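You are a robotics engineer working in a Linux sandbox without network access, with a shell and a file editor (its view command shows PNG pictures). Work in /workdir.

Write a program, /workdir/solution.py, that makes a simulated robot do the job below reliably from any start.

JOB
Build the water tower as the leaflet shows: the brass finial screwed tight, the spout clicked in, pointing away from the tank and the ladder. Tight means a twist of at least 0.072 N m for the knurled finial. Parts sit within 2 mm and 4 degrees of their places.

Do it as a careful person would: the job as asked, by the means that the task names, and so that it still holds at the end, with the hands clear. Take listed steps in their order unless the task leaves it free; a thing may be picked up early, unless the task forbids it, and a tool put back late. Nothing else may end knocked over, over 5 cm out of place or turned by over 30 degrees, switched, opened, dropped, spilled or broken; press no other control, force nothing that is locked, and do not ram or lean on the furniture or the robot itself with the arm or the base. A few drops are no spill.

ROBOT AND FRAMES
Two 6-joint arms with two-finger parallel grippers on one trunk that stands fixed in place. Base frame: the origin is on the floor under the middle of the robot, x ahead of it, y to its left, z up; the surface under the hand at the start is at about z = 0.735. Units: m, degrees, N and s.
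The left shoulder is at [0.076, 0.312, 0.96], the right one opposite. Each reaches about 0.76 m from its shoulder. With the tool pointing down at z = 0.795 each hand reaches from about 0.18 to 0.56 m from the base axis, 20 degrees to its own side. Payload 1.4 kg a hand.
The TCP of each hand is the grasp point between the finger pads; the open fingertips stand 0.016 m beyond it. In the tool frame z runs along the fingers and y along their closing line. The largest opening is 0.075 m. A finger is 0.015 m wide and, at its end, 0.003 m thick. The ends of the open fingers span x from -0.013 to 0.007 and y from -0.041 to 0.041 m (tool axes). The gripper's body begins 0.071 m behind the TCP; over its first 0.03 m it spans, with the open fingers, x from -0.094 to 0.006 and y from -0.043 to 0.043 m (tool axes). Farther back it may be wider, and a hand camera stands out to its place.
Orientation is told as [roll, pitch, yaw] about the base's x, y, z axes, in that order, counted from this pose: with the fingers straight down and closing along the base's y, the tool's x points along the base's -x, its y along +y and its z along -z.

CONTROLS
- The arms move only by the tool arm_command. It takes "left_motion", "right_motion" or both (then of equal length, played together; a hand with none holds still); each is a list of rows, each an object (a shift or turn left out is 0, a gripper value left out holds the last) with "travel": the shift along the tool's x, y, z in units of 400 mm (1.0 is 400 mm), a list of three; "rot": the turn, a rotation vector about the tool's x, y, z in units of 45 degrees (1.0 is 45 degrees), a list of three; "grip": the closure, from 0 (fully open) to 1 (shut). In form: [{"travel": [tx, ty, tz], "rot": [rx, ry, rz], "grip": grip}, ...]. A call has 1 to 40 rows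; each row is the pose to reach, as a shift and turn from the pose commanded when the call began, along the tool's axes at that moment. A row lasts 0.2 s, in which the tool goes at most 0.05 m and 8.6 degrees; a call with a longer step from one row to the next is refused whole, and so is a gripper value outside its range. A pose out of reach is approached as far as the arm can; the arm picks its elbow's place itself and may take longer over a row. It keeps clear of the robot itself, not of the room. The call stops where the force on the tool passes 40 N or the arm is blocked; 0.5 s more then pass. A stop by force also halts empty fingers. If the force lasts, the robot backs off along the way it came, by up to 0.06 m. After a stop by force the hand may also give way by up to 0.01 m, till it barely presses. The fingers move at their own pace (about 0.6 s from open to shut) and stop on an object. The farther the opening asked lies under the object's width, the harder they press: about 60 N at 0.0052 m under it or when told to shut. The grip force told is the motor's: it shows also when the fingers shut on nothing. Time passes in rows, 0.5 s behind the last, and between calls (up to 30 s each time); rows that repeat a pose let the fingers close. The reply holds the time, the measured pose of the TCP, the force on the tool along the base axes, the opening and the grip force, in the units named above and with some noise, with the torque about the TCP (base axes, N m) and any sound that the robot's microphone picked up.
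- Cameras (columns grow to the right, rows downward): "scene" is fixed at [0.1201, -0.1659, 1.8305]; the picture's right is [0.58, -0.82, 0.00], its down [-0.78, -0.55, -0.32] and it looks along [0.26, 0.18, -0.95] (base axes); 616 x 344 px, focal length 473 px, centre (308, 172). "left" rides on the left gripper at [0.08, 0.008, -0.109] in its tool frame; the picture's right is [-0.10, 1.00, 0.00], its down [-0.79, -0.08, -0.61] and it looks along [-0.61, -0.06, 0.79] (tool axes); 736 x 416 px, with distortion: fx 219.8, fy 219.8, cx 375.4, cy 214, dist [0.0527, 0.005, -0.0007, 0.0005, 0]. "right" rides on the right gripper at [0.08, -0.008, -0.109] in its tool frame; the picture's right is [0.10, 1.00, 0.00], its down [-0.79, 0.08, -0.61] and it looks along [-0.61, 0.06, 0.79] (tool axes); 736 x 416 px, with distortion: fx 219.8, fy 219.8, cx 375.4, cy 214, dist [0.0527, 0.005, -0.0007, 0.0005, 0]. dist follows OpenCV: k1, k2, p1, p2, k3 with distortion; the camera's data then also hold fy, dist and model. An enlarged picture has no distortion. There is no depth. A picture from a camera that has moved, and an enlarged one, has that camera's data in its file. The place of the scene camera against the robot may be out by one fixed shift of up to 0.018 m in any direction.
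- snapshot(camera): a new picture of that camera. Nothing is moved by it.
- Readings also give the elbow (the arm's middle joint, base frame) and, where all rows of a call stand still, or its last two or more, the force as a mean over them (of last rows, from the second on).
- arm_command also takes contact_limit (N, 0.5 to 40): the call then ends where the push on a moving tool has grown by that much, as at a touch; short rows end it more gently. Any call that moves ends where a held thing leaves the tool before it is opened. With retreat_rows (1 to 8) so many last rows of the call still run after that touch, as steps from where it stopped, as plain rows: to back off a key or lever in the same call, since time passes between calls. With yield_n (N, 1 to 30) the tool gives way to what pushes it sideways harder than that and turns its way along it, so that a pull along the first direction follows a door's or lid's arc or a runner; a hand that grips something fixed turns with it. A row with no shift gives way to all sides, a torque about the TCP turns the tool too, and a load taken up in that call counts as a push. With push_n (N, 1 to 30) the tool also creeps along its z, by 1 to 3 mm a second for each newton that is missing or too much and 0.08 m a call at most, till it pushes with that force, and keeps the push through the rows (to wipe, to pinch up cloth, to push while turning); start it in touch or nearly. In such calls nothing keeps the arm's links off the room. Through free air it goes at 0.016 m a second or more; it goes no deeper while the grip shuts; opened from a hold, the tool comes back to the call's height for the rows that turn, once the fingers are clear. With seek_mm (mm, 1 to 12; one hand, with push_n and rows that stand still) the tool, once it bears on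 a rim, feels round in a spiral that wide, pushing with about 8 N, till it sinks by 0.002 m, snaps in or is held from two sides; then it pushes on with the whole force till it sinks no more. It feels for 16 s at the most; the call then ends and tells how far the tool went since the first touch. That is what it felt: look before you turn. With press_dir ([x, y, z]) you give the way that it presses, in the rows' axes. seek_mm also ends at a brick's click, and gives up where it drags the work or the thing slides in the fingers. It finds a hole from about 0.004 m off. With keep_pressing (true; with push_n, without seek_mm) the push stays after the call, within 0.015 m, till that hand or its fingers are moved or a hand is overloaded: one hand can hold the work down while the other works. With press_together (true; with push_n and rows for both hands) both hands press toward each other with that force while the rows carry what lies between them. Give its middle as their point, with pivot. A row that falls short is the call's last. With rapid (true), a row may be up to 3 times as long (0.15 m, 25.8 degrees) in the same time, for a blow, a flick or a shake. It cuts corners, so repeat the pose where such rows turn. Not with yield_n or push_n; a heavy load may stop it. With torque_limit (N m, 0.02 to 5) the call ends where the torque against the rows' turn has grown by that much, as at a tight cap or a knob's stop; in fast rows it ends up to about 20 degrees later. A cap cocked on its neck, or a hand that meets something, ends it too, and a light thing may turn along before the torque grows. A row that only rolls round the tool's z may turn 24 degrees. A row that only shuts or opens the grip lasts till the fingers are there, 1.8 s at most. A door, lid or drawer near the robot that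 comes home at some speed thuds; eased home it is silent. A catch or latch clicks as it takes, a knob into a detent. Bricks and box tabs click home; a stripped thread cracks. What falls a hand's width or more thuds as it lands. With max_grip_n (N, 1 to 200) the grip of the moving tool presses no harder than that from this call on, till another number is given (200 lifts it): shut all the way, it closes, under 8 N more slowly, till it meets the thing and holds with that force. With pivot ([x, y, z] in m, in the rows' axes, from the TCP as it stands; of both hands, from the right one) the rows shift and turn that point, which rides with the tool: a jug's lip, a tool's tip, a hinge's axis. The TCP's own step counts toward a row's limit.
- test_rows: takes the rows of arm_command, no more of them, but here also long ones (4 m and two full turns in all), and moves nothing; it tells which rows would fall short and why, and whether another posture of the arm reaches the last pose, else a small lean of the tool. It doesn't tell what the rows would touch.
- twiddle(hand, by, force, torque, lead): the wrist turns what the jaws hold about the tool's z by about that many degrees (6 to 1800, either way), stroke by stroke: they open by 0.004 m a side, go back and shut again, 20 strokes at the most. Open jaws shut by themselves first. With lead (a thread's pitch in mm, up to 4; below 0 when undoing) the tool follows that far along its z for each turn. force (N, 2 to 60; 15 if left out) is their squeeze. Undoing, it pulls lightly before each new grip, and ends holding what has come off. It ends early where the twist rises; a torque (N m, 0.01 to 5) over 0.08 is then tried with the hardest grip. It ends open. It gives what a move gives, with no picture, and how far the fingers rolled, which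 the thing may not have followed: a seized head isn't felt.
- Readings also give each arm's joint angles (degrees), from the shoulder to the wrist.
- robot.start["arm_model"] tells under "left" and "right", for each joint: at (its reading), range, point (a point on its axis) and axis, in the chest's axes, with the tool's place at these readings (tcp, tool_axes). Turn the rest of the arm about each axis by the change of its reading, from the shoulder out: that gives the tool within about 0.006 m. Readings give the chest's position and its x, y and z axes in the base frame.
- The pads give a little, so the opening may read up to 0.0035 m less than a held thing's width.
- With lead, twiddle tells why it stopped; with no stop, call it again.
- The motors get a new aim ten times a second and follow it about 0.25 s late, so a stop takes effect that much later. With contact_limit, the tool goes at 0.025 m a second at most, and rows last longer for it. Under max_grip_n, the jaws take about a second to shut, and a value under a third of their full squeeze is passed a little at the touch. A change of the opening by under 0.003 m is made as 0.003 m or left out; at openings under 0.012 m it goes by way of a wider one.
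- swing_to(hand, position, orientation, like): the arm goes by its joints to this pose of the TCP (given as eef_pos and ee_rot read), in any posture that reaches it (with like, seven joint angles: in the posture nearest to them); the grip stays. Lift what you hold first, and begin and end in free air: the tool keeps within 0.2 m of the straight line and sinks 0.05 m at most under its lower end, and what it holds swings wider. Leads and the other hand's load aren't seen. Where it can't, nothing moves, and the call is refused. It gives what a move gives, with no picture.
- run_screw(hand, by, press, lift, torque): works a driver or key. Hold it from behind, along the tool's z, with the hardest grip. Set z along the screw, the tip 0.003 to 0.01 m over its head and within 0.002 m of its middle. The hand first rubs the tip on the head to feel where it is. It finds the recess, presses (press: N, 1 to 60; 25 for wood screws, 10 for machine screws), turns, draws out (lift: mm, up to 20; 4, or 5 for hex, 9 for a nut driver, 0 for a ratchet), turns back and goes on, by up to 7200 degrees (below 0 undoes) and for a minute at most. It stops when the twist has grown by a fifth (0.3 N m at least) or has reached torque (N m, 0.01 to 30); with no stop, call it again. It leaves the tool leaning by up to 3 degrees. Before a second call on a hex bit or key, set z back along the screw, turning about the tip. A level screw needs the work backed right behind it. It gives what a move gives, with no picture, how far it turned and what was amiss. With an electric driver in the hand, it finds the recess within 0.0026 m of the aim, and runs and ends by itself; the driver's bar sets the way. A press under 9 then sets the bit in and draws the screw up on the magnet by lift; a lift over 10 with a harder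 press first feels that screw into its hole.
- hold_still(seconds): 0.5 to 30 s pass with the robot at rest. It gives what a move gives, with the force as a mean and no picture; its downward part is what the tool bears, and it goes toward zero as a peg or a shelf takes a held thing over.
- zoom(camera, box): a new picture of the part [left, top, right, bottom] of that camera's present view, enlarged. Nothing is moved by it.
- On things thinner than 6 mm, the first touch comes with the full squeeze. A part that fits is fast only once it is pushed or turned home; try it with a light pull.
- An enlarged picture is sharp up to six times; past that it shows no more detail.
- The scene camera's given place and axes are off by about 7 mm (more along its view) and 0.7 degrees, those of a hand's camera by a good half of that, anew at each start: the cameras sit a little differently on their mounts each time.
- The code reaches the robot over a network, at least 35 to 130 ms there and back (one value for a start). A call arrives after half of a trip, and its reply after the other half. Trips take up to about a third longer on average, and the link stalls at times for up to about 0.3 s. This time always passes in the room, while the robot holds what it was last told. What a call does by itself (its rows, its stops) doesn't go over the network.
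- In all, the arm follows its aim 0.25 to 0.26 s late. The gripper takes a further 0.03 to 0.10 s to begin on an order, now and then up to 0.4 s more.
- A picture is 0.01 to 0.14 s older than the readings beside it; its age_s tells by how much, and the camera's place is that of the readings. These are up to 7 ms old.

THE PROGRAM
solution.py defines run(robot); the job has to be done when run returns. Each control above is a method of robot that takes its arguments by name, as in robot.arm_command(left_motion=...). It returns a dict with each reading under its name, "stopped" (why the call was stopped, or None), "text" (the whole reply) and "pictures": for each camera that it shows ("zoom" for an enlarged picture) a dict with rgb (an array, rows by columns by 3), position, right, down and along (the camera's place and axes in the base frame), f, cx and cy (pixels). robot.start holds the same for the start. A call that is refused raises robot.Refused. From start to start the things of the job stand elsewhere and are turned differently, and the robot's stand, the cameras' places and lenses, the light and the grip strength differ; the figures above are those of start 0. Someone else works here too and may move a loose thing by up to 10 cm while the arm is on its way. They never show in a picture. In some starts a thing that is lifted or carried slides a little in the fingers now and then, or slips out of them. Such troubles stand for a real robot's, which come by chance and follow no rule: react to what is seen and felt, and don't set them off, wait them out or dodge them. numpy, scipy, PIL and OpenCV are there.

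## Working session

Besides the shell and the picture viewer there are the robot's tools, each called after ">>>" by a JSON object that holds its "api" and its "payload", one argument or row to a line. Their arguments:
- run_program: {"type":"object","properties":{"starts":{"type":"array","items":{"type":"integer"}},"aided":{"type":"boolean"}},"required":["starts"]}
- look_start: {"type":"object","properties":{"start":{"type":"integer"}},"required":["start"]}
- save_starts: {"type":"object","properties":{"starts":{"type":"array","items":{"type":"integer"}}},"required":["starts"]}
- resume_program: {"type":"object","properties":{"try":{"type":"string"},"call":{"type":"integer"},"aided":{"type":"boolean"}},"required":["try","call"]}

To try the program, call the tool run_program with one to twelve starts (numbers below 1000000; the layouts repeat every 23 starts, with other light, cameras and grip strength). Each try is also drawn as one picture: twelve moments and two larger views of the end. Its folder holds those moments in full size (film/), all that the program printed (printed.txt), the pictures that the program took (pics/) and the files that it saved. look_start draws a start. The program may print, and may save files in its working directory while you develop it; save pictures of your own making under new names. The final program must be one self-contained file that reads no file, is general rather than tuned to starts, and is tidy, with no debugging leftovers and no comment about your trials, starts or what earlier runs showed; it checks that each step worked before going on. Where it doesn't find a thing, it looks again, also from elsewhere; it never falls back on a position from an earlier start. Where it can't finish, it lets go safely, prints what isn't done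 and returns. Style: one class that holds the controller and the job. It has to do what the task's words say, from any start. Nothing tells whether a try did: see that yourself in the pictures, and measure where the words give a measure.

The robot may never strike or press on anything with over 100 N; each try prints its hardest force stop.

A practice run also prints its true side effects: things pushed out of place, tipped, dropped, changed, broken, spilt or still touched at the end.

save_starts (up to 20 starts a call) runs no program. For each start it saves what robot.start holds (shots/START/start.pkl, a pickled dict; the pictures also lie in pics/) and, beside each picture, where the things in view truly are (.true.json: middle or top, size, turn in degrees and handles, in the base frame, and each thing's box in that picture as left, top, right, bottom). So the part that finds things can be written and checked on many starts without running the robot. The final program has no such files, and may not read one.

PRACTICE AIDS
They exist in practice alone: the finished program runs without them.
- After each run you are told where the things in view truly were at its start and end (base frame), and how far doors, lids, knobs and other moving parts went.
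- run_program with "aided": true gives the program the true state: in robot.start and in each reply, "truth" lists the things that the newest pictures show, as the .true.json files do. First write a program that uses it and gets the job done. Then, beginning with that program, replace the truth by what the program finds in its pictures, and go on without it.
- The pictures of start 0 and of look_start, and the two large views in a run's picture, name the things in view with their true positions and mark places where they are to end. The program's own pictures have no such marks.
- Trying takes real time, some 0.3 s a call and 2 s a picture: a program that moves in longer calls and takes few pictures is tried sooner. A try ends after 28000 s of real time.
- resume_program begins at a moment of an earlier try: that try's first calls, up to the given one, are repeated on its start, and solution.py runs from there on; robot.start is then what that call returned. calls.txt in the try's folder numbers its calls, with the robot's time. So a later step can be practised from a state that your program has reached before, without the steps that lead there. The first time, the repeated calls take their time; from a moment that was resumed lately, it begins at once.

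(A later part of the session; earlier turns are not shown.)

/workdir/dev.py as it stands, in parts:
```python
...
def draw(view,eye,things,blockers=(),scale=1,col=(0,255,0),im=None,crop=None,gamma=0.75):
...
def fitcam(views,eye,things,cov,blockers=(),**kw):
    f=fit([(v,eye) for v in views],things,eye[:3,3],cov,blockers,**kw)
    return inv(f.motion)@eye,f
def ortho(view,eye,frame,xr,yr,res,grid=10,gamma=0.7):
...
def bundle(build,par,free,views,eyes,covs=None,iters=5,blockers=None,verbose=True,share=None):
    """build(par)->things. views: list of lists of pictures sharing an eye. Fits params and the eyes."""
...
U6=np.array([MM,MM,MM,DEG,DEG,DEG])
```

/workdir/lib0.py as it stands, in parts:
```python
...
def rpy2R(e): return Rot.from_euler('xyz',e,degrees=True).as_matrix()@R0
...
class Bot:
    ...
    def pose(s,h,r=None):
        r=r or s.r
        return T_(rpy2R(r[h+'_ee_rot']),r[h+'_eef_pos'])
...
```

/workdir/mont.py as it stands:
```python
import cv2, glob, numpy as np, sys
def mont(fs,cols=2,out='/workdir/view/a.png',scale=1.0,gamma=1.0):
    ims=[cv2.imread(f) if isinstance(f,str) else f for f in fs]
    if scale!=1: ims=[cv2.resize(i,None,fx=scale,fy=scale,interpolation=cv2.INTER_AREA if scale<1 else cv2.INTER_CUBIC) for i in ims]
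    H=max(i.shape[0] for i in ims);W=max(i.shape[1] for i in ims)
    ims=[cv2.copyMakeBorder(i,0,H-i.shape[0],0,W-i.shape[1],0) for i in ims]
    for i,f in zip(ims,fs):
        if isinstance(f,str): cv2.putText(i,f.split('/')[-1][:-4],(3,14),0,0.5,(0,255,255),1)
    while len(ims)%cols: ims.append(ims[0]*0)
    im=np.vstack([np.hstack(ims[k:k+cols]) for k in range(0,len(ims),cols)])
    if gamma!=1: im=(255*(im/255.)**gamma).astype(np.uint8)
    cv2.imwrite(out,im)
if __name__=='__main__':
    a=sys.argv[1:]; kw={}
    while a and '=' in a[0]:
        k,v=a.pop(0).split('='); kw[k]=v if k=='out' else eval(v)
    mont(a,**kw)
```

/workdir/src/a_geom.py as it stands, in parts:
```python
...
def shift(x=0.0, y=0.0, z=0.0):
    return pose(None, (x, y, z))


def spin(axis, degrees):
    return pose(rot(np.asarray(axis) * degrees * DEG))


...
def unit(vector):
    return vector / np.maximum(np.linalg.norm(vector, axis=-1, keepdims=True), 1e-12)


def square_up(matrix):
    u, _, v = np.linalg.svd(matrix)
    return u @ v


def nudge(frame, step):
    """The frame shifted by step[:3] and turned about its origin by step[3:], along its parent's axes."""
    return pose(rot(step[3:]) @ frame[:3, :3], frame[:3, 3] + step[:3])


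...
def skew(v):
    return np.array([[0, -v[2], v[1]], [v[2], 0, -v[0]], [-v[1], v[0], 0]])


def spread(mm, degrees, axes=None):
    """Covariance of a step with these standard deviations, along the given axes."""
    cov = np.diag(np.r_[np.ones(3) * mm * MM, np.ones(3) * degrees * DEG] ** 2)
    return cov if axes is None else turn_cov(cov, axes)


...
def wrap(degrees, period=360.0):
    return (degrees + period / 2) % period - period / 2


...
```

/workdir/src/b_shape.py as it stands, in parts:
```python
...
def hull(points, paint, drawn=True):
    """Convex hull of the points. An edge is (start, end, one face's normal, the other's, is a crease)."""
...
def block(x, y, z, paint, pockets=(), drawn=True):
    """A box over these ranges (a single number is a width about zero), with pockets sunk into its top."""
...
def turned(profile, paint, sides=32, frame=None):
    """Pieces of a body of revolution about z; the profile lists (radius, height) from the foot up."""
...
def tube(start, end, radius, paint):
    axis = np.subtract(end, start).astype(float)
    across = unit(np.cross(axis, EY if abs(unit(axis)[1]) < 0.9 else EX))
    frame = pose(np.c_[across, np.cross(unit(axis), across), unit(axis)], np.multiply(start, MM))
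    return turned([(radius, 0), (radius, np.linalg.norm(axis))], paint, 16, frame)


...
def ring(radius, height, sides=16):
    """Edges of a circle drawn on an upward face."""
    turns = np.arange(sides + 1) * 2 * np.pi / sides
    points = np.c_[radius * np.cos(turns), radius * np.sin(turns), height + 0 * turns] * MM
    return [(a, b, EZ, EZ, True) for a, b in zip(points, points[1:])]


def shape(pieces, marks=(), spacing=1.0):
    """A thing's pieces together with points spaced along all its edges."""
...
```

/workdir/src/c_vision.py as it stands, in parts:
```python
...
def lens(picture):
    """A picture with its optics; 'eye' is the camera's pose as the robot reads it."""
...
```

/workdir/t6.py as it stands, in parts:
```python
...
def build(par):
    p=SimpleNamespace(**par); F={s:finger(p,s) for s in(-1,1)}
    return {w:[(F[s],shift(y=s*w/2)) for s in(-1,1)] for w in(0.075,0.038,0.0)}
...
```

View /workdir/view/a.png

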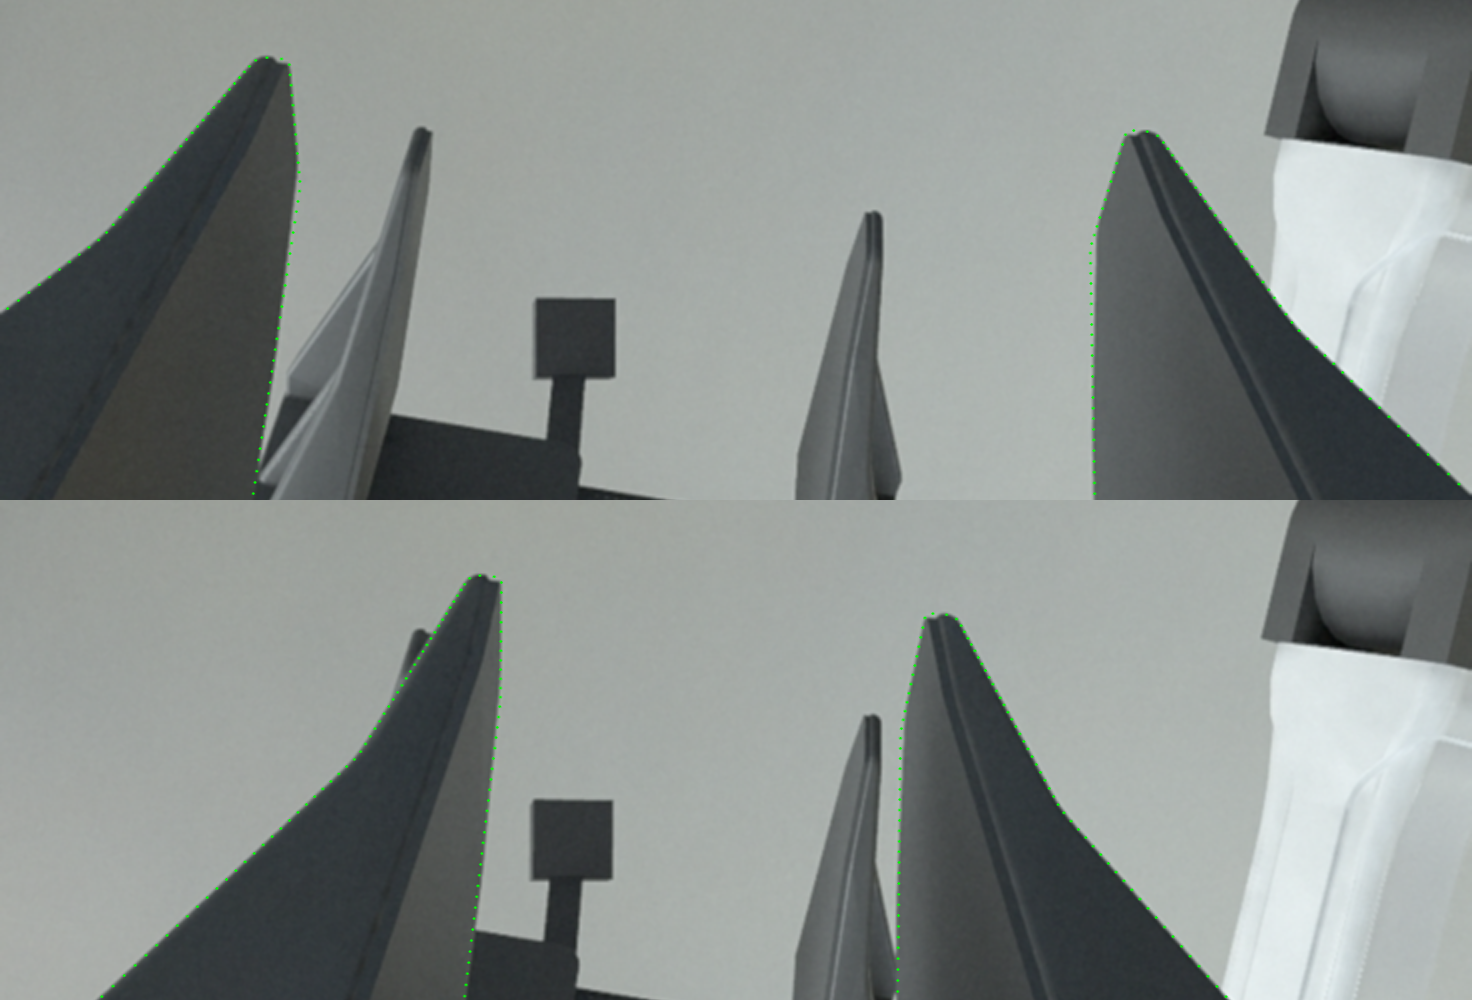

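```bash
cd /workdir; cat > src/d_arm.py <<'E'
# ---------------------------------------------------------------- the arm's chain
# Joint vectors and poses come in batches here: q is (n, 6), poses are (n, 4, 4).

JOINTS = [0, 1, 3, 4, 5, 6]
# How far the links may lie from their readings: mount (6), joint zeros (6), flange (6), sag under gravity (4).
FLAW_MEAN = np.r_[np.zeros(18), 0.5, 0.6, 5.0, 3.7] * DEG
FLAW_SIGMA = np.r_[np.full(3, 25 * MM), 1.2 * DEG, 1.2 * DEG, 2 * DEG, np.array([0.5, 0.7, 0.7, 3, 3, 3]) * DEG,
                   np.full(3, 0.7 * MM), np.full(3, 0.25 * DEG), np.array([0.25, 0.35, 1.5, 2]) * DEG]


def turns_about(axis, angles):
    cross = skew(axis)
    return np.eye(3) + np.sin(angles)[:, None, None] * cross + (1 - np.cos(angles))[:, None, None] * cross @ cross


def signed_angle(a, b, axis):
    return np.arctan2(np.cross(a, b) @ axis, (a * b).sum(-1) - (a @ axis) * (b @ axis))


def chain(model, chest):
    """The joint axes of one arm in the robot's frame."""
    points = np.array(model["point"])[JOINTS] + chest
    axes = unit(np.array(model["axis"])[JOINTS])
    home = pose(square_up(np.array(model["tool_axes"]).T), np.add(model["tcp"], chest))
    along = np.linalg.lstsq(np.c_[axes[4], -axes[5]], points[5] - points[4], rcond=None)[0]
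    return SimpleNamespace(points=points, axes=axes, home=home, wrist=points[4] + along[0] * axes[4],
                           at=np.array(model["at"])[JOINTS] * DEG, limits=np.array(model["range"])[JOINTS] * DEG)


def forward(links, q):
    """Tool poses, and the points and axes of the joints."""
    q = np.atleast_2d(q)
    turn, place = np.tile(np.eye(3), (len(q), 1, 1)), np.zeros((len(q), 3))
    points, axes = [], []
    for point, axis, angles in zip(links.points, links.axes, (q - links.at).T):
        points.append(turn @ point + place)
        axes.append(turn @ axis)
        turn = turn @ turns_about(axis, angles)
        place = points[-1] - turn @ point
    tools = np.tile(np.eye(4), (len(q), 1, 1))
    tools[:, :3, :3], tools[:, :3, 3] = turn, place
    return tools @ links.home, np.stack(points, 1), np.stack(axes, 1)


def backward(links, tools):
    """Joint angles for tool poses; NaN where the arm is too short."""
    motion = tools @ inv(links.home)
    points, axes = links.points, links.axes
    out = np.cross(axes[1], EZ)
    wrist = motion[:, :3, :3] @ links.wrist + motion[:, :3, 3] - points[0]
    yaw = signed_angle(out, wrist, axes[0])
    undo = turns_about(axes[0], -yaw)
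    turn = undo @ motion[:, :3, :3]
    pitch = signed_angle(axes[5], turn @ axes[5], axes[1])
    undo_pitch = turns_about(axes[1], -pitch)
    turn = undo_pitch @ turn
    reach = np.einsum("nij,nj->ni", undo, wrist) + points[0] - (links.wrist - points[3]) @ undo_pitch - points[1]
    upper, fore = points[2] - points[1], points[3] - points[2]
    a, b, c = np.linalg.norm(upper), np.linalg.norm(fore), np.linalg.norm(reach, axis=1)
    cosine = (c * c - a * a - b * b) / (2 * a * b)
    bend = np.arccos(np.where(np.abs(cosine) <= 1, cosine, np.nan))
    shoulder = signed_angle(upper, reach, axes[1]) - np.arctan2(b * np.sin(bend), a + b * np.cos(bend))
    elbow = bend - signed_angle(upper, fore, axes[1])
    q = links.at + np.c_[yaw, shoulder, elbow, pitch - shoulder - elbow, signed_angle(axes[5], turn @ axes[5], axes[4]),
                         -signed_angle(axes[4], axes[4] @ turn, axes[5])]
    middle = links.limits.mean(1)
    return middle + wrap(q - middle, 2 * np.pi)


def sag_loads(links, q):
    """Gravity's leverage on the four joints that give way under it."""
    tools, points, axes = forward(links, q)
    hand = points[:, 3] + 0.1 * tools[:, :3, 2]
    masses = [[(0.6, points[:, 2]), (1.0, points[:, 3]), (0.7, hand)], [(1.0, points[:, 3]), (0.7, hand)],
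              [(1.0, hand)], [(1.0, hand)]]
    return np.stack([sum(m * (np.cross(p - points[:, j], -EZ) * axes[:, j]).sum(1) for m, p in load)
                     for j, load in enumerate(masses, 1)], 1)


def link_angles(links, flaws, q):
    return q + flaws[6:12] + np.pad(sag_loads(links, q) * flaws[18:], ((0, 0), (1, 1)))


def mount_pose(links, flaws, stand):
    shoulder = pose(None, links.points[0])
    return nudge(stand @ shoulder, flaws[:6]) @ inv(shoulder)


def true_tools(links, flaws, stand, q):
    """Where the tool really is on the board for these joint readings; stand is the robot's pose on the board."""
    tools = forward(links, link_angles(links, flaws, np.atleast_2d(q)))[0]
    return mount_pose(links, flaws, stand) @ tools @ nudge(np.eye(4), flaws[12:18])


def joint_readings(links, flaws, stand, tools):
    """The joint readings at which the tool really has these poses on the board."""
    real = backward(links, inv(mount_pose(links, flaws, stand)) @ tools @ inv(nudge(np.eye(4), flaws[12:18])))
    q = real - flaws[6:12]
    return q + real - link_angles(links, flaws, q)


def gaps(frames, targets):
    turns = Rotation.from_matrix(targets[:, :3, :3] @ frames[:, :3, :3].transpose(0, 2, 1)).as_rotvec()
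    return np.c_[targets[:, :3, 3] - frames[:, :3, 3], turns]


def flaw_rates(links, flaws, stand, q, mount):
    """Poses of a camera at 'mount' on the tool, and their change with each flaw."""
    eyes = true_tools(links, flaws, stand, q) @ mount
    rates = [gaps(eyes, true_tools(links, flaws + 1e-5 * e, stand, q) @ mount) / 1e-5 for e in np.eye(len(flaws))]
    return eyes, np.stack(rates, 2)


def calibrate(links, flaws, stand, mount, sightings):
    """The flaws that best explain the sightings, each (joint readings, seen camera pose, covariance)."""
    q, seen, covs = (np.array(column) for column in zip(*sightings))
    trust = np.linalg.inv(covs + spread(0.45, 0.08))
    known = np.diag(FLAW_SIGMA ** -2.0)
    for round_ in range(4):
        eyes, rates = flaw_rates(links, flaws, stand, q, mount)
        miss = gaps(eyes, seen)
        doubt = np.einsum("ni,nij,nj->n", miss, trust, miss) if round_ else np.zeros(len(q))
        pulls = rates.transpose(0, 2, 1) @ trust / (1 + doubt / 25)[:, None, None]
        info = known + (pulls @ rates).sum(0)
        flaws = flaws + np.linalg.solve(info, np.einsum("nij,nj->i", pulls, miss) + known @ (FLAW_MEAN - flaws))
    return flaws, np.linalg.inv(info)
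E
cat > src/e_models.py <<'E'
# ---------------------------------------------------------------- the gripper and the kit
# The board's frame has its origin under the tower's rod, on the board's top. A part's frame is at its foot.

def finger(side):
    """One finger with its pad in the plane y = 0; only its outline as the hand camera sees it is drawn."""
    def section(z, thickness):
        rear, pad = -7.4 - 0.805 * (15.7 - z), 0.029 * (15.7 - z)
        return np.array([(6.2, pad, z), (rear, pad, z), (6.2, thickness, z), (rear, pad + 1.5, z)]) * (1, side, 1)
    tip, knee, root = section(15.7, 2.7), section(-11.2, 7.55), section(-50, 23.9)
    lines = [(tip[2], knee[2]), (knee[2], root[2]), (tip[0], tip[2]), (tip[0], tip[1]), (tip[1], (knee[1] + root[1]) / 2)]
    facing = np.array([0.6, 0, -0.8])
    pieces = [hull(np.vstack(pair), "finger", drawn=False) for pair in ((tip, knee), (knee, root))]
    pieces.append(block((-90, 7), sorted((2 * side, 25 * side)), (-76, -50), "finger", drawn=False))
    return shape(pieces, [(a * MM, b * MM, facing, facing, True) for a, b in lines])


def holder(x, y, wx, wy):
    return block((x - wx / 2 - 4.75, x + wx / 2 + 4.75), (y - wy / 2 - 4.75, y + wy / 2 + 4.75), (0, 6), "wood",
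                 [(x, y, wx + 1.7, wy + 1.7, 0)])


FINGERS = {side: finger(side) for side in (-1, 1)}
PALM = shape([block((-94, 6), 100, (-110, -68), "finger")], spacing=50)
LEG_SEATS = [(21, 23), (21, -23), (-21, 23), (-21, -23)]
LEG_HOLDERS = [(25, 155 + 45 * k) for k in range(4)]
LADDER_HOLDER, SHAFT_HOLDER, SPOUT_HOLDER = (-55, 300), (-55, 150), (-55, 215)
ROD_TOP = 155.7
BASE = shape([block(96, 150, (0, 14), "turf", [(x, y, 13.5, 13.5, 8) for x, y in LEG_SEATS]
                    + [(0, 0, 18.5, 18.5, 8), (0, -59, 16.5, 8.5, 8)])]
             + turned([(1.95, 8), (1.95, ROD_TOP - 1), (1.15, ROD_TOP)], "brass", 16))
FITTINGS = shape([block(sorted((s * 48.6, s * 56.6)), 90, (0, 5), "wood") for s in (-1, 1)]
                 + [block(48, sorted((s * 75.6, s * 83.6)), (0, 5), "wood") for s in (-1, 1)]
                 + [holder(x, y, 13, 13) for x, y in LEG_HOLDERS]
                 + [holder(*LADDER_HOLDER, 16, 8), holder(*SHAFT_HOLDER, 18, 18), holder(*SPOUT_HOLDER, 12, 12)])
BOARD = shape([block((-165, 355), 760, (-9, 0), "board")], spacing=8)
E
cat > t7.py <<'E'
from dev import *
from lib0 import rpy2R
out,am=pickle.load(open('cal0.pkl','rb'))
L6=pickle.load(open('runs/006_start0/log.pkl','rb'))['log']; L5=pickle.load(open('runs/005_start0/log.pkl','rb'))['log']
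stand=shift(-0.415,0.12,-0.744)
tool=lambda r,h:pose(rpy2R(r[h+'_ee_rot']),r[h+'_eef_pos'])
CAL={}
fg=lambda w:[(FINGERS[s],shift(y=s*w/2)) for s in(-1,1)]
for h in('left','right'):
    K=chain(am[h],np.array([0,0,0.96]))
    O=[o for o in out if o['h']==h and o['tag']=='cal' and o['share']>0.6]
    q=np.array([np.array(o['r'][h+'_joint angles'])[JOINTS]*DEG for o in O]); T=forward(K,q)[0]
    print('ik',np.abs(backward(K,T)-q).max()/DEG, np.abs(gaps(T,forward(K,backward(K,T))[0])/U6).max(0))
    X0=np.mean([inv(tool(o['r'],h))@o['read'] for o in O],0); X0[:3,:3]=square_up(X0[:3,:3])
    own=[lens(l['pic']) for l in L6 if l['tag']=='own' and l['h']==h][:2]
    X,f=fitcam(own,X0,fg(0.075),spread(4,0.4)); print(f.share,gap(X0,X)/U6,np.sqrt(np.diag(f.cov))/U6)
    q=backward(K,np.array([o['read']@inv(X0) for o in O]))
    S=[(a,stand@o['true'],o['cov']) for a,o in zip(q,O)]
    for n in(3,6,36):
        fl,C=calibrate(K,FLAW_MEAN,stand,X,S[:n]); e=gaps(true_tools(K,fl,stand,q)@X,np.array([s[1] for s in S]))/U6
        print(h,n,np.sqrt((e**2).mean(0)))
    print((fl/np.r_[U6,[DEG]*6,U6,[DEG]*4]).round(2))
    print('inv',np.abs(joint_readings(K,fl,stand,true_tools(K,fl,stand,q))-q).max()/DEG)
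    CAL[h]=(K,fl,X0,X)
W=[(BASE,np.eye(4)),(FITTINGS,np.eye(4)),(BOARD,np.eye(4))]
EY5={}
for i in range(0,38,2):
    l=L5[i]; h=l['h']; K,fl,X0,X=CAL[h]; v=lens(l['pic'])
    e=true_tools(K,fl,stand,backward(K,(v.eye@inv(X0))[None]))[0]@X
    bl=[(b,e@inv(X)@f,0.001) for b,f in fg(0.075)+[(PALM,np.eye(4))]]
    e2,f=fitcam([v],e,W,spread(0.7,0.15),bl); print(i,l['tag'],gap(e,e2)/U6,round(f.share,2)); EY5[i]=e2
pickle.dump((CAL,EY5),open('cal1.pkl','wb'))
E
python3 t7.py
```

```text
ik 0.008893013680454979 [0.039 0.033 0.013 0.    0.    0.   ]
0.9043062200956937 [-2.347  0.989  1.931 -0.342 -0.198  0.156] [0.247 0.607 0.241 0.142 0.14  0.189]
left 3 [2.101 1.065 0.702 0.153 0.127 0.208]
left 6 [2.074 1.012 0.661 0.121 0.134 0.15 ]
left 36 [1.933 0.806 0.62  0.089 0.109 0.123]
[19.77  0.81 -5.35  0.25 -0.71  0.15 -0.01  0.04 -0.24  4.6  -0.65  0.75  0.33 -0.24 -0.66 -0.17  0.28  0.02  0.52  0.63  5.77  4.91]
inv 0.011293740086536013
ik 0.016320378552164873 [0.039 0.041 0.033 0.    0.    0.   ]
0.9204819277108434 [-2.608  1.671  6.7   -0.441 -0.364 -0.355] [0.249 0.601 0.239 0.139 0.141 0.189]
right 3 [0.712 1.007 1.045 0.229 0.087 0.218]
right 6 [0.754 0.72  0.986 0.215 0.107 0.137]
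right 36 [0.424 0.432 0.679 0.079 0.078 0.102]
[ 1.73  0.3  -0.2  -0.13 -1.27 -0.63 -0.04  0.75 -0.04 -0.02 -2.21 -2.81  0.37 -0.37 -0.38  0.04  0.16  0.02  0.36  0.6   4.77  5.78]
inv 0.016937396767300265
0 base [-1.553 -0.094  0.674 -0.086 -0.538 -0.132] 0.72
2 base [-1.292  0.025  0.01  -0.066 -0.158  0.082] 0.75
4 base [-0.128  0.393  0.492  0.015  0.02   0.14 ] 0.72
6 rod [-0.139 -0.795  0.043  0.035 -0.031  0.084] 0.73
8 deck [-1.152 -0.543  1.816 -0.143 -0.143  0.078] 0.76
10 deck [-0.418  0.413  0.299 -0.138  0.126 -0.006] 0.65
12 deck [-0.853 -0.092  1.521 -0.187  0.062  0.236] 0.78
14 finial [ 0.001 -0.813  0.341  0.087 -0.016 -0.135] 0.7
16 finial [-1.075 -0.499  1.347 -0.264 -0.045  0.098] 0.97
18 finial [ 0.705 -0.238 -0.233 -0.093  0.255 -0.138] 0.07
20 tank [-0.911 -0.543  1.393 -0.147 -0.113 -0.049] 0.81
22 roof [-0.047 -1.628  1.398 -0.052  0.002 -0.128] 0.64
24 spout [-0.441  0.544  0.325 -0.083 -0.06   0.026] 0.65
26 spout [-3.066  1.863  2.505  0.068  0.099 -0.173] 0.76
28 spout [-0.724  1.828  0.712  0.1    0.101  0.063] 0.84
30 ladder [-2.057  0.185  0.424 -0.081 -0.051 -0.072] 0.76
32 ladder [-1.547  0.497  1.011 -0.005  0.051 -0.006] 0.65
34 leg [-0.763  1.241  0.173 -0.044 -0.174  0.142] 0.76
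36 shaft [-1.62   0.841  0.668  0.052 -0.228  0.154] 0.75
```

```bash
cd /workdir; cat > t8.py <<'E'
from dev import *
CAL,EY=pickle.load(open('cal1.pkl','rb')); L5=pickle.load(open('runs/005_start0/log.pkl','rb'))['log']
P=lambda x,y,z,yaw:shift(x-0.415,y+0.12,z)@spin(EZ,yaw)
V=lambda i:lens(L5[i+1]['pic'])
if __name__=='__main__':
    a=ortho(V(8),EY[8],P(0.339,-0.325,0.008,97),(-60,60),(-36,36),0.17)
    b=ortho(V(24),EY[24],P(0.247,0.075,0.006,-61),(-35,35),(-35,35),0.15,grid=5)
    c=ortho(V(14),EY[14],P(0.255,-0.334,0.0075,12),(-15,15),(-18,18),0.075,grid=5)
    mont([a,b,c],cols=2)
E
python3 t8.py
```

```text
(no output)
```

View /workdir/view/a.png

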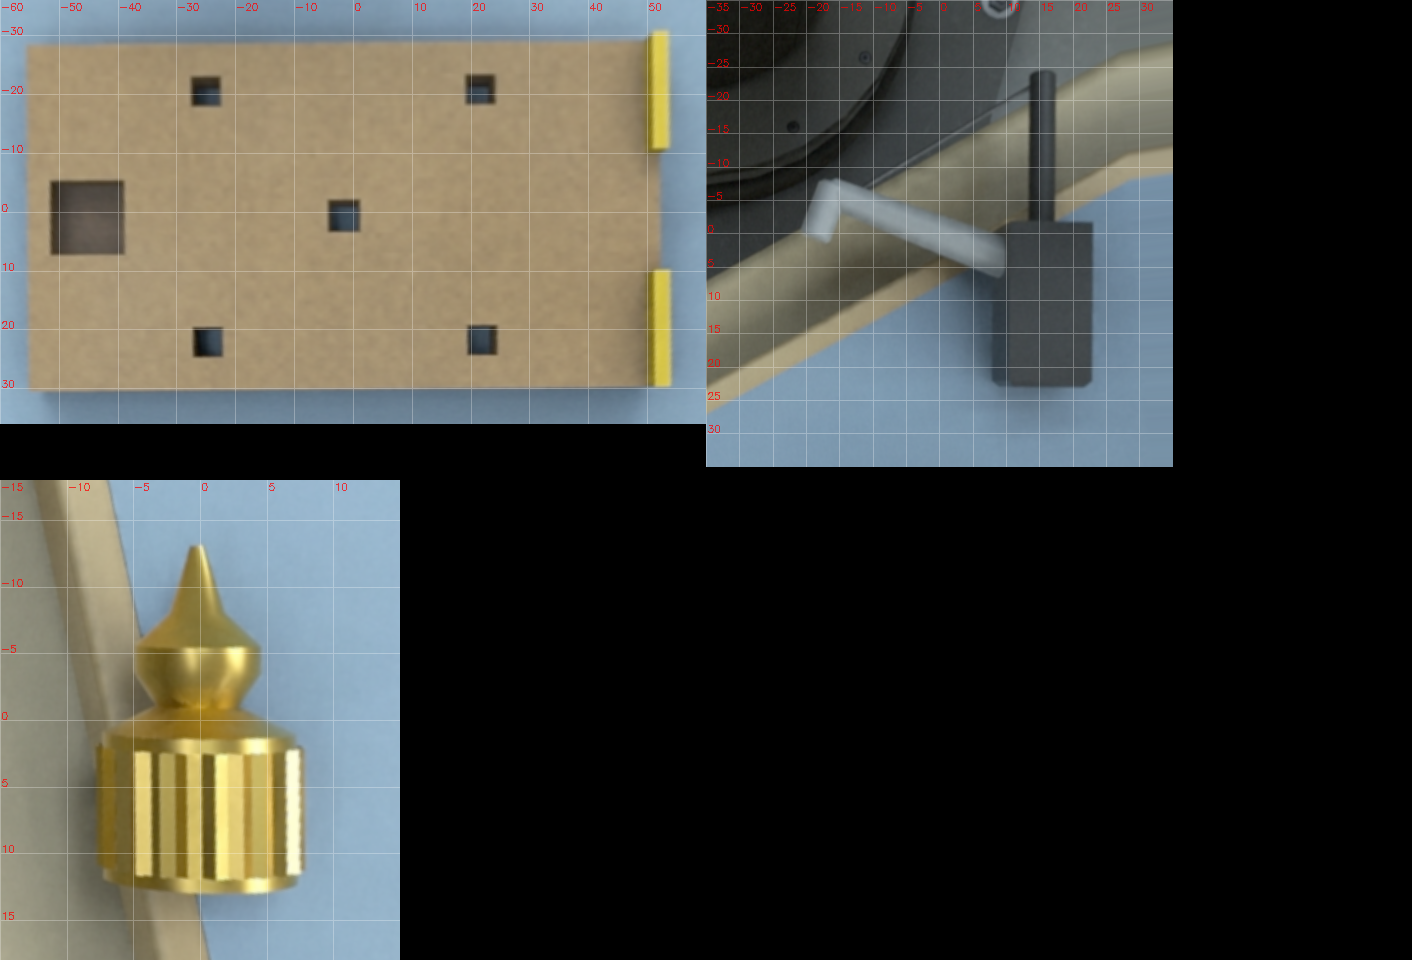

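```bash
cd /workdir; cat > t9.py <<'E'
from t8 import *
ims=[]
def go(build,par,T,idx,cov,fixed=(),sc=2):
    vs=[V(i) for i in idx]; eyes=[EY[i] for i in idx]
    b=lambda p:[(build(SimpleNamespace(**p)),np.eye(4))]
    f=fit(list(zip(vs,eyes))[:1],[(b(par)[0][0],T)],T[:3,3],cov); T=f.motion@T
    eyes=[fitcam([v],inv(T)@e,b(par),spread(1.2,0.25))[0] for v,e in zip(vs,eyes)]
    par,eyes=bundle(b,par,[k for k in par if k not in fixed],[[v] for v in vs],eyes,covs=[spread(1.5,0.5)]*len(vs),iters=8)
    im=draw(vs[-1],eyes[-1],b(par),scale=sc,crop=10); ims.append(im)
    return par
def deck(p):
    pk=[(sx*21,sy*23,p.hw,p.hw,0) for sx in(-1,1) for sy in(-1,1)]+[(0,0,p.cw,p.cw,0),(0,p.py,p.pw,p.pw,p.pf)]
    return shape([block(p.w,p.l,(0,p.h),'a',pk)]+[block(sorted((s*p.r0,s*p.r1)),(p.ry0,p.ry1),(p.h,p.rh),'a') for s in(-1,1)])
go(deck,dict(hw=5,cw=5.2,py=43,pw=12.5,pf=2,w=58,l=106,h=8,r0=10,r1=29,ry0=-53,ry1=-50.5,rh=14),P(0.339,-0.325,0,187),[8,12,10],spread((2,2,1),(0.3,0.3,2)),sc=1.5)
def spout(p):
    c=p.c
    ps=[hull([(a*(6-c),b*(6-c),0) for a in(-1,1) for b in(-1,1)]+[(a*6,b*6,z) for a in(-1,1) for b in(-1,1) for z in(p.ch,p.h)],'a')]
    return shape(ps+tube((0,0,p.h),(0,0,p.top),p.mr,'a')+tube((0,p.y0,p.z0),(0,p.y1,p.z1),p.pr,'a')+tube((0,p.y2,p.z2),(0,p.y3,p.z3),p.pr,'a'))
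T=P(0.247,0.075,0.006,-61)@shift(0.0155,0.022)@pose(np.c_[EZ,-EX,-EY]@np.diag([1,1,1]))
print(np.linalg.det(T))
go(spout,dict(c=0.8,ch=0.8,h=23,top=46.5,mr=2,y0=4,z0=17,y1=32,z1=28,pr=2.5,y2=32,z2=29.5,y3=34,z3=22),T,[24,28,26],spread((1.5,1.5,0.7),(0.5,0.5,3)),fixed=('y0',),sc=2.5)
def fin(p): return shape(turned([(p.r0,0),(p.r0,1),(p.r1,1.05),(p.r1,p.h1),(p.r0,p.h1+0.05),(p.r0,p.h2),(p.rn,p.hn),(p.rb,p.hb),(p.rb,p.hb2),(p.rc,p.hc),(p.rt,p.top)],'a',24))
T=P(0.255,-0.334,0.0072,12)@shift(0,0.0125)@pose(np.c_[EX,EZ,-EY])
go(fin,dict(r0=7,r1=7.5,h1=10,h2=11,rn=2.8,hn=13.5,rb=4.5,hb=16,hb2=17.5,rc=1.8,hc=20,rt=0.4,top=25),T,[14,16],spread((1.5,1.5,0.7),(1,1,3)),fixed=('r1',),sc=2.5)
def tank(p): return shape(turned([(p.r,0),(p.r,p.h)],'a',32),ring(p.hr,p.h))
go(tank,dict(r=27,h=50,hr=2.6),P(0.422,-0.277,0,0),[12,10],spread((2,2,1),(0.3,0.3,0.1)),fixed=('h',))
def roof(p): return shape(turned([(p.r,0),(p.r,p.h),(p.rt,p.top)],'a',32),ring(p.hr,p.top))
go(roof,dict(r=29.5,h=8,rt=4,top=20,hr=2.6),P(0.476,-0.421,0,0),[22],spread((2,2,1),(0.3,0.3,0.1)),fixed=('r',))
def shaft(p): return shape([block(p.w,p.w,(0,p.h),'a',[(0,0,p.hw,p.hw,0)])])
go(shaft,dict(w=18,h=62,hw=5.2),P(0.502,0.147,0,-24),[32,36],spread((2,2,1),(0.3,0.3,2)),fixed=('h',))
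mont(ims,cols=3)
E
python3 t9.py
```

```text
hw=4.99(0.06) cw=5.37(0.11) py=43.00(0.07) pw=12.44(0.06) pf=2.90(0.20) w=57.97(0.08) l=106.08(0.14) h=8.93(0.07) r0=9.98(0.12) r1=28.97(0.11) ry0=-53.06(0.10) ry1=-50.45(0.08) rh=13.90(0.13)
[(0.93, 0.13), (0.96, 0.11), (0.93, 0.17)]Traceback (most recent call last):
  File "/workdir/t9.py", line 19, in <module>
    T=P(0.247,0.075,0.006,-61)@shift(0.0155,0.022)@pose(np.c_[EZ,-EX,-EY]@np.diag([1,1,1]))
                                                                     ^^^
TypeError: bad operand type for unary -: 'dict'
```

View /workdir/view/a.png

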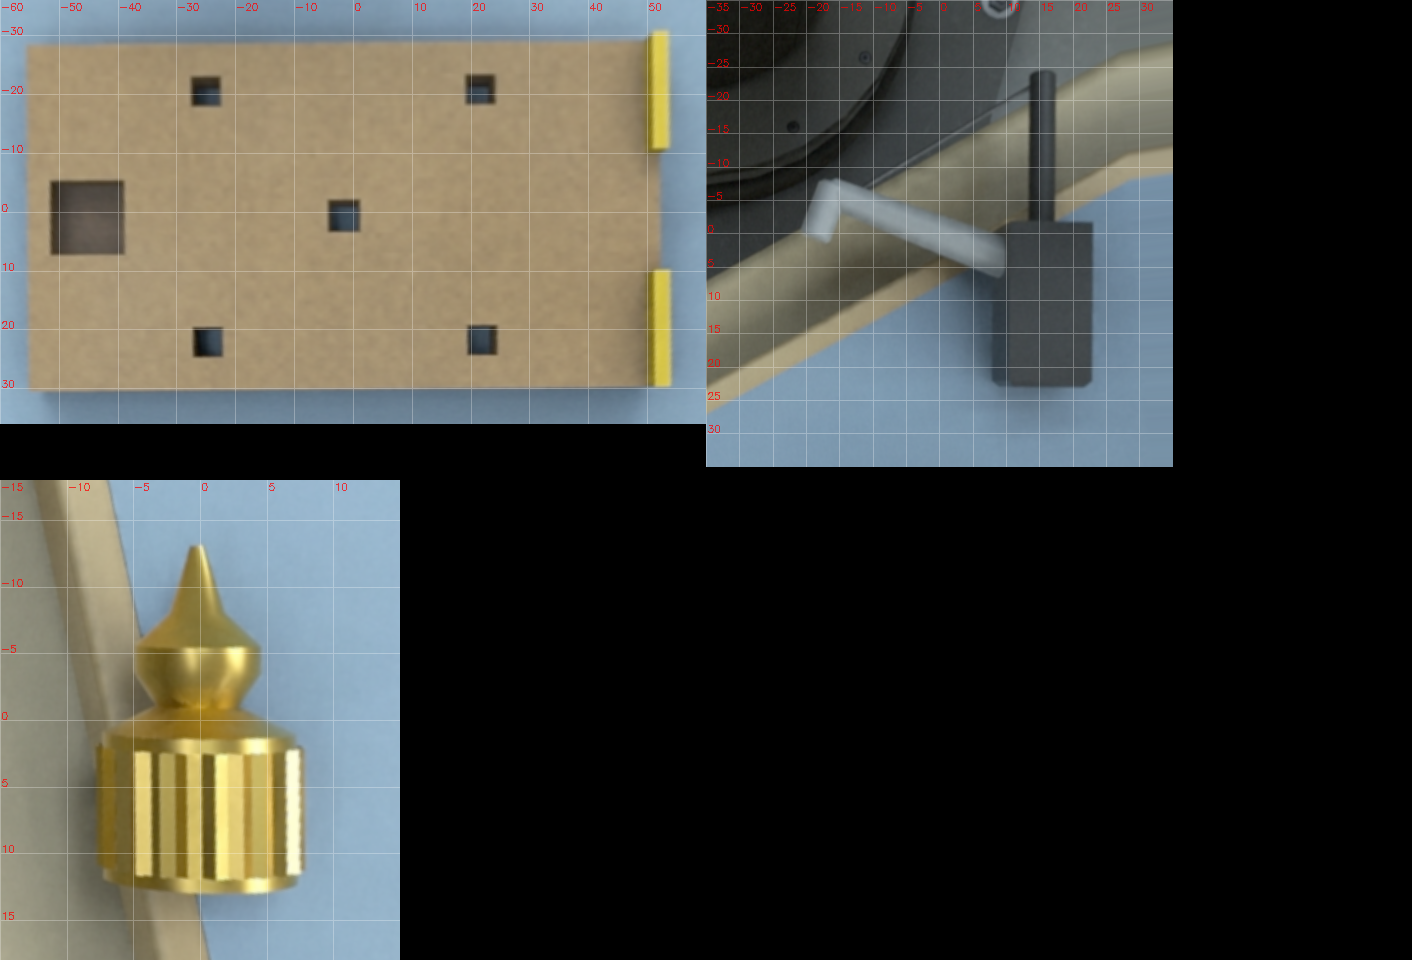

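```bash
cd /workdir; sed -i 's/CAL,EY=/CAL,EE=/; s/EY\[/EE[/g' t8.py; sed -i 's/EY\[/EE[/g; s/np.c_\[EZ,-EX,-EY\]/np.c_[EZ*1,-EX,-EY]/' t9.py; python3 t9.py
```

```text
hw=4.99(0.06) cw=5.37(0.11) py=43.00(0.07) pw=12.44(0.06) pf=2.90(0.20) w=57.97(0.08) l=106.08(0.14) h=8.93(0.07) r0=9.98(0.12) r1=28.97(0.11) ry0=-53.06(0.10) ry1=-50.45(0.08) rh=13.90(0.13)
[(0.93, 0.13), (0.96, 0.11), (0.93, 0.17)]
1.0
c=0.73(0.21) ch=0.63(0.10) h=23.94(0.11) top=46.94(0.15) mr=1.93(0.02) z0=17.71(0.11) y1=31.96(0.24) z1=28.80(0.15) pr=2.33(0.02) y2=30.91(0.12) z2=30.38(0.16) y3=34.00(0.10) z3=21.79(0.13)
[(0.8, 0.29), (0.83, 0.24), (0.8, 0.35)]
r0=7.03(0.06) h1=10.05(0.06) h2=11.11(0.06) rn=2.89(0.12) hn=13.11(0.08) rb=4.50(0.06) hb=15.94(0.23) hb2=17.68(0.07) rc=1.95(0.10) hc=20.19(0.18) rt=0.47(0.08) top=25.20(0.12)
[(0.71, 0.32), (0.74, 0.38)]
r=27.09(0.16) hr=3.69(0.44)
[(0.3, 0.51), (0.04, 0.59)]
h=7.98(0.08) rt=4.00(1.41) top=20.05(0.14) hr=2.66(0.10)
[(0.98, 0.14)]
w=18.13(0.09) hw=5.38(0.12)
[(0.85, 0.17), (0.99, 0.23)]
```

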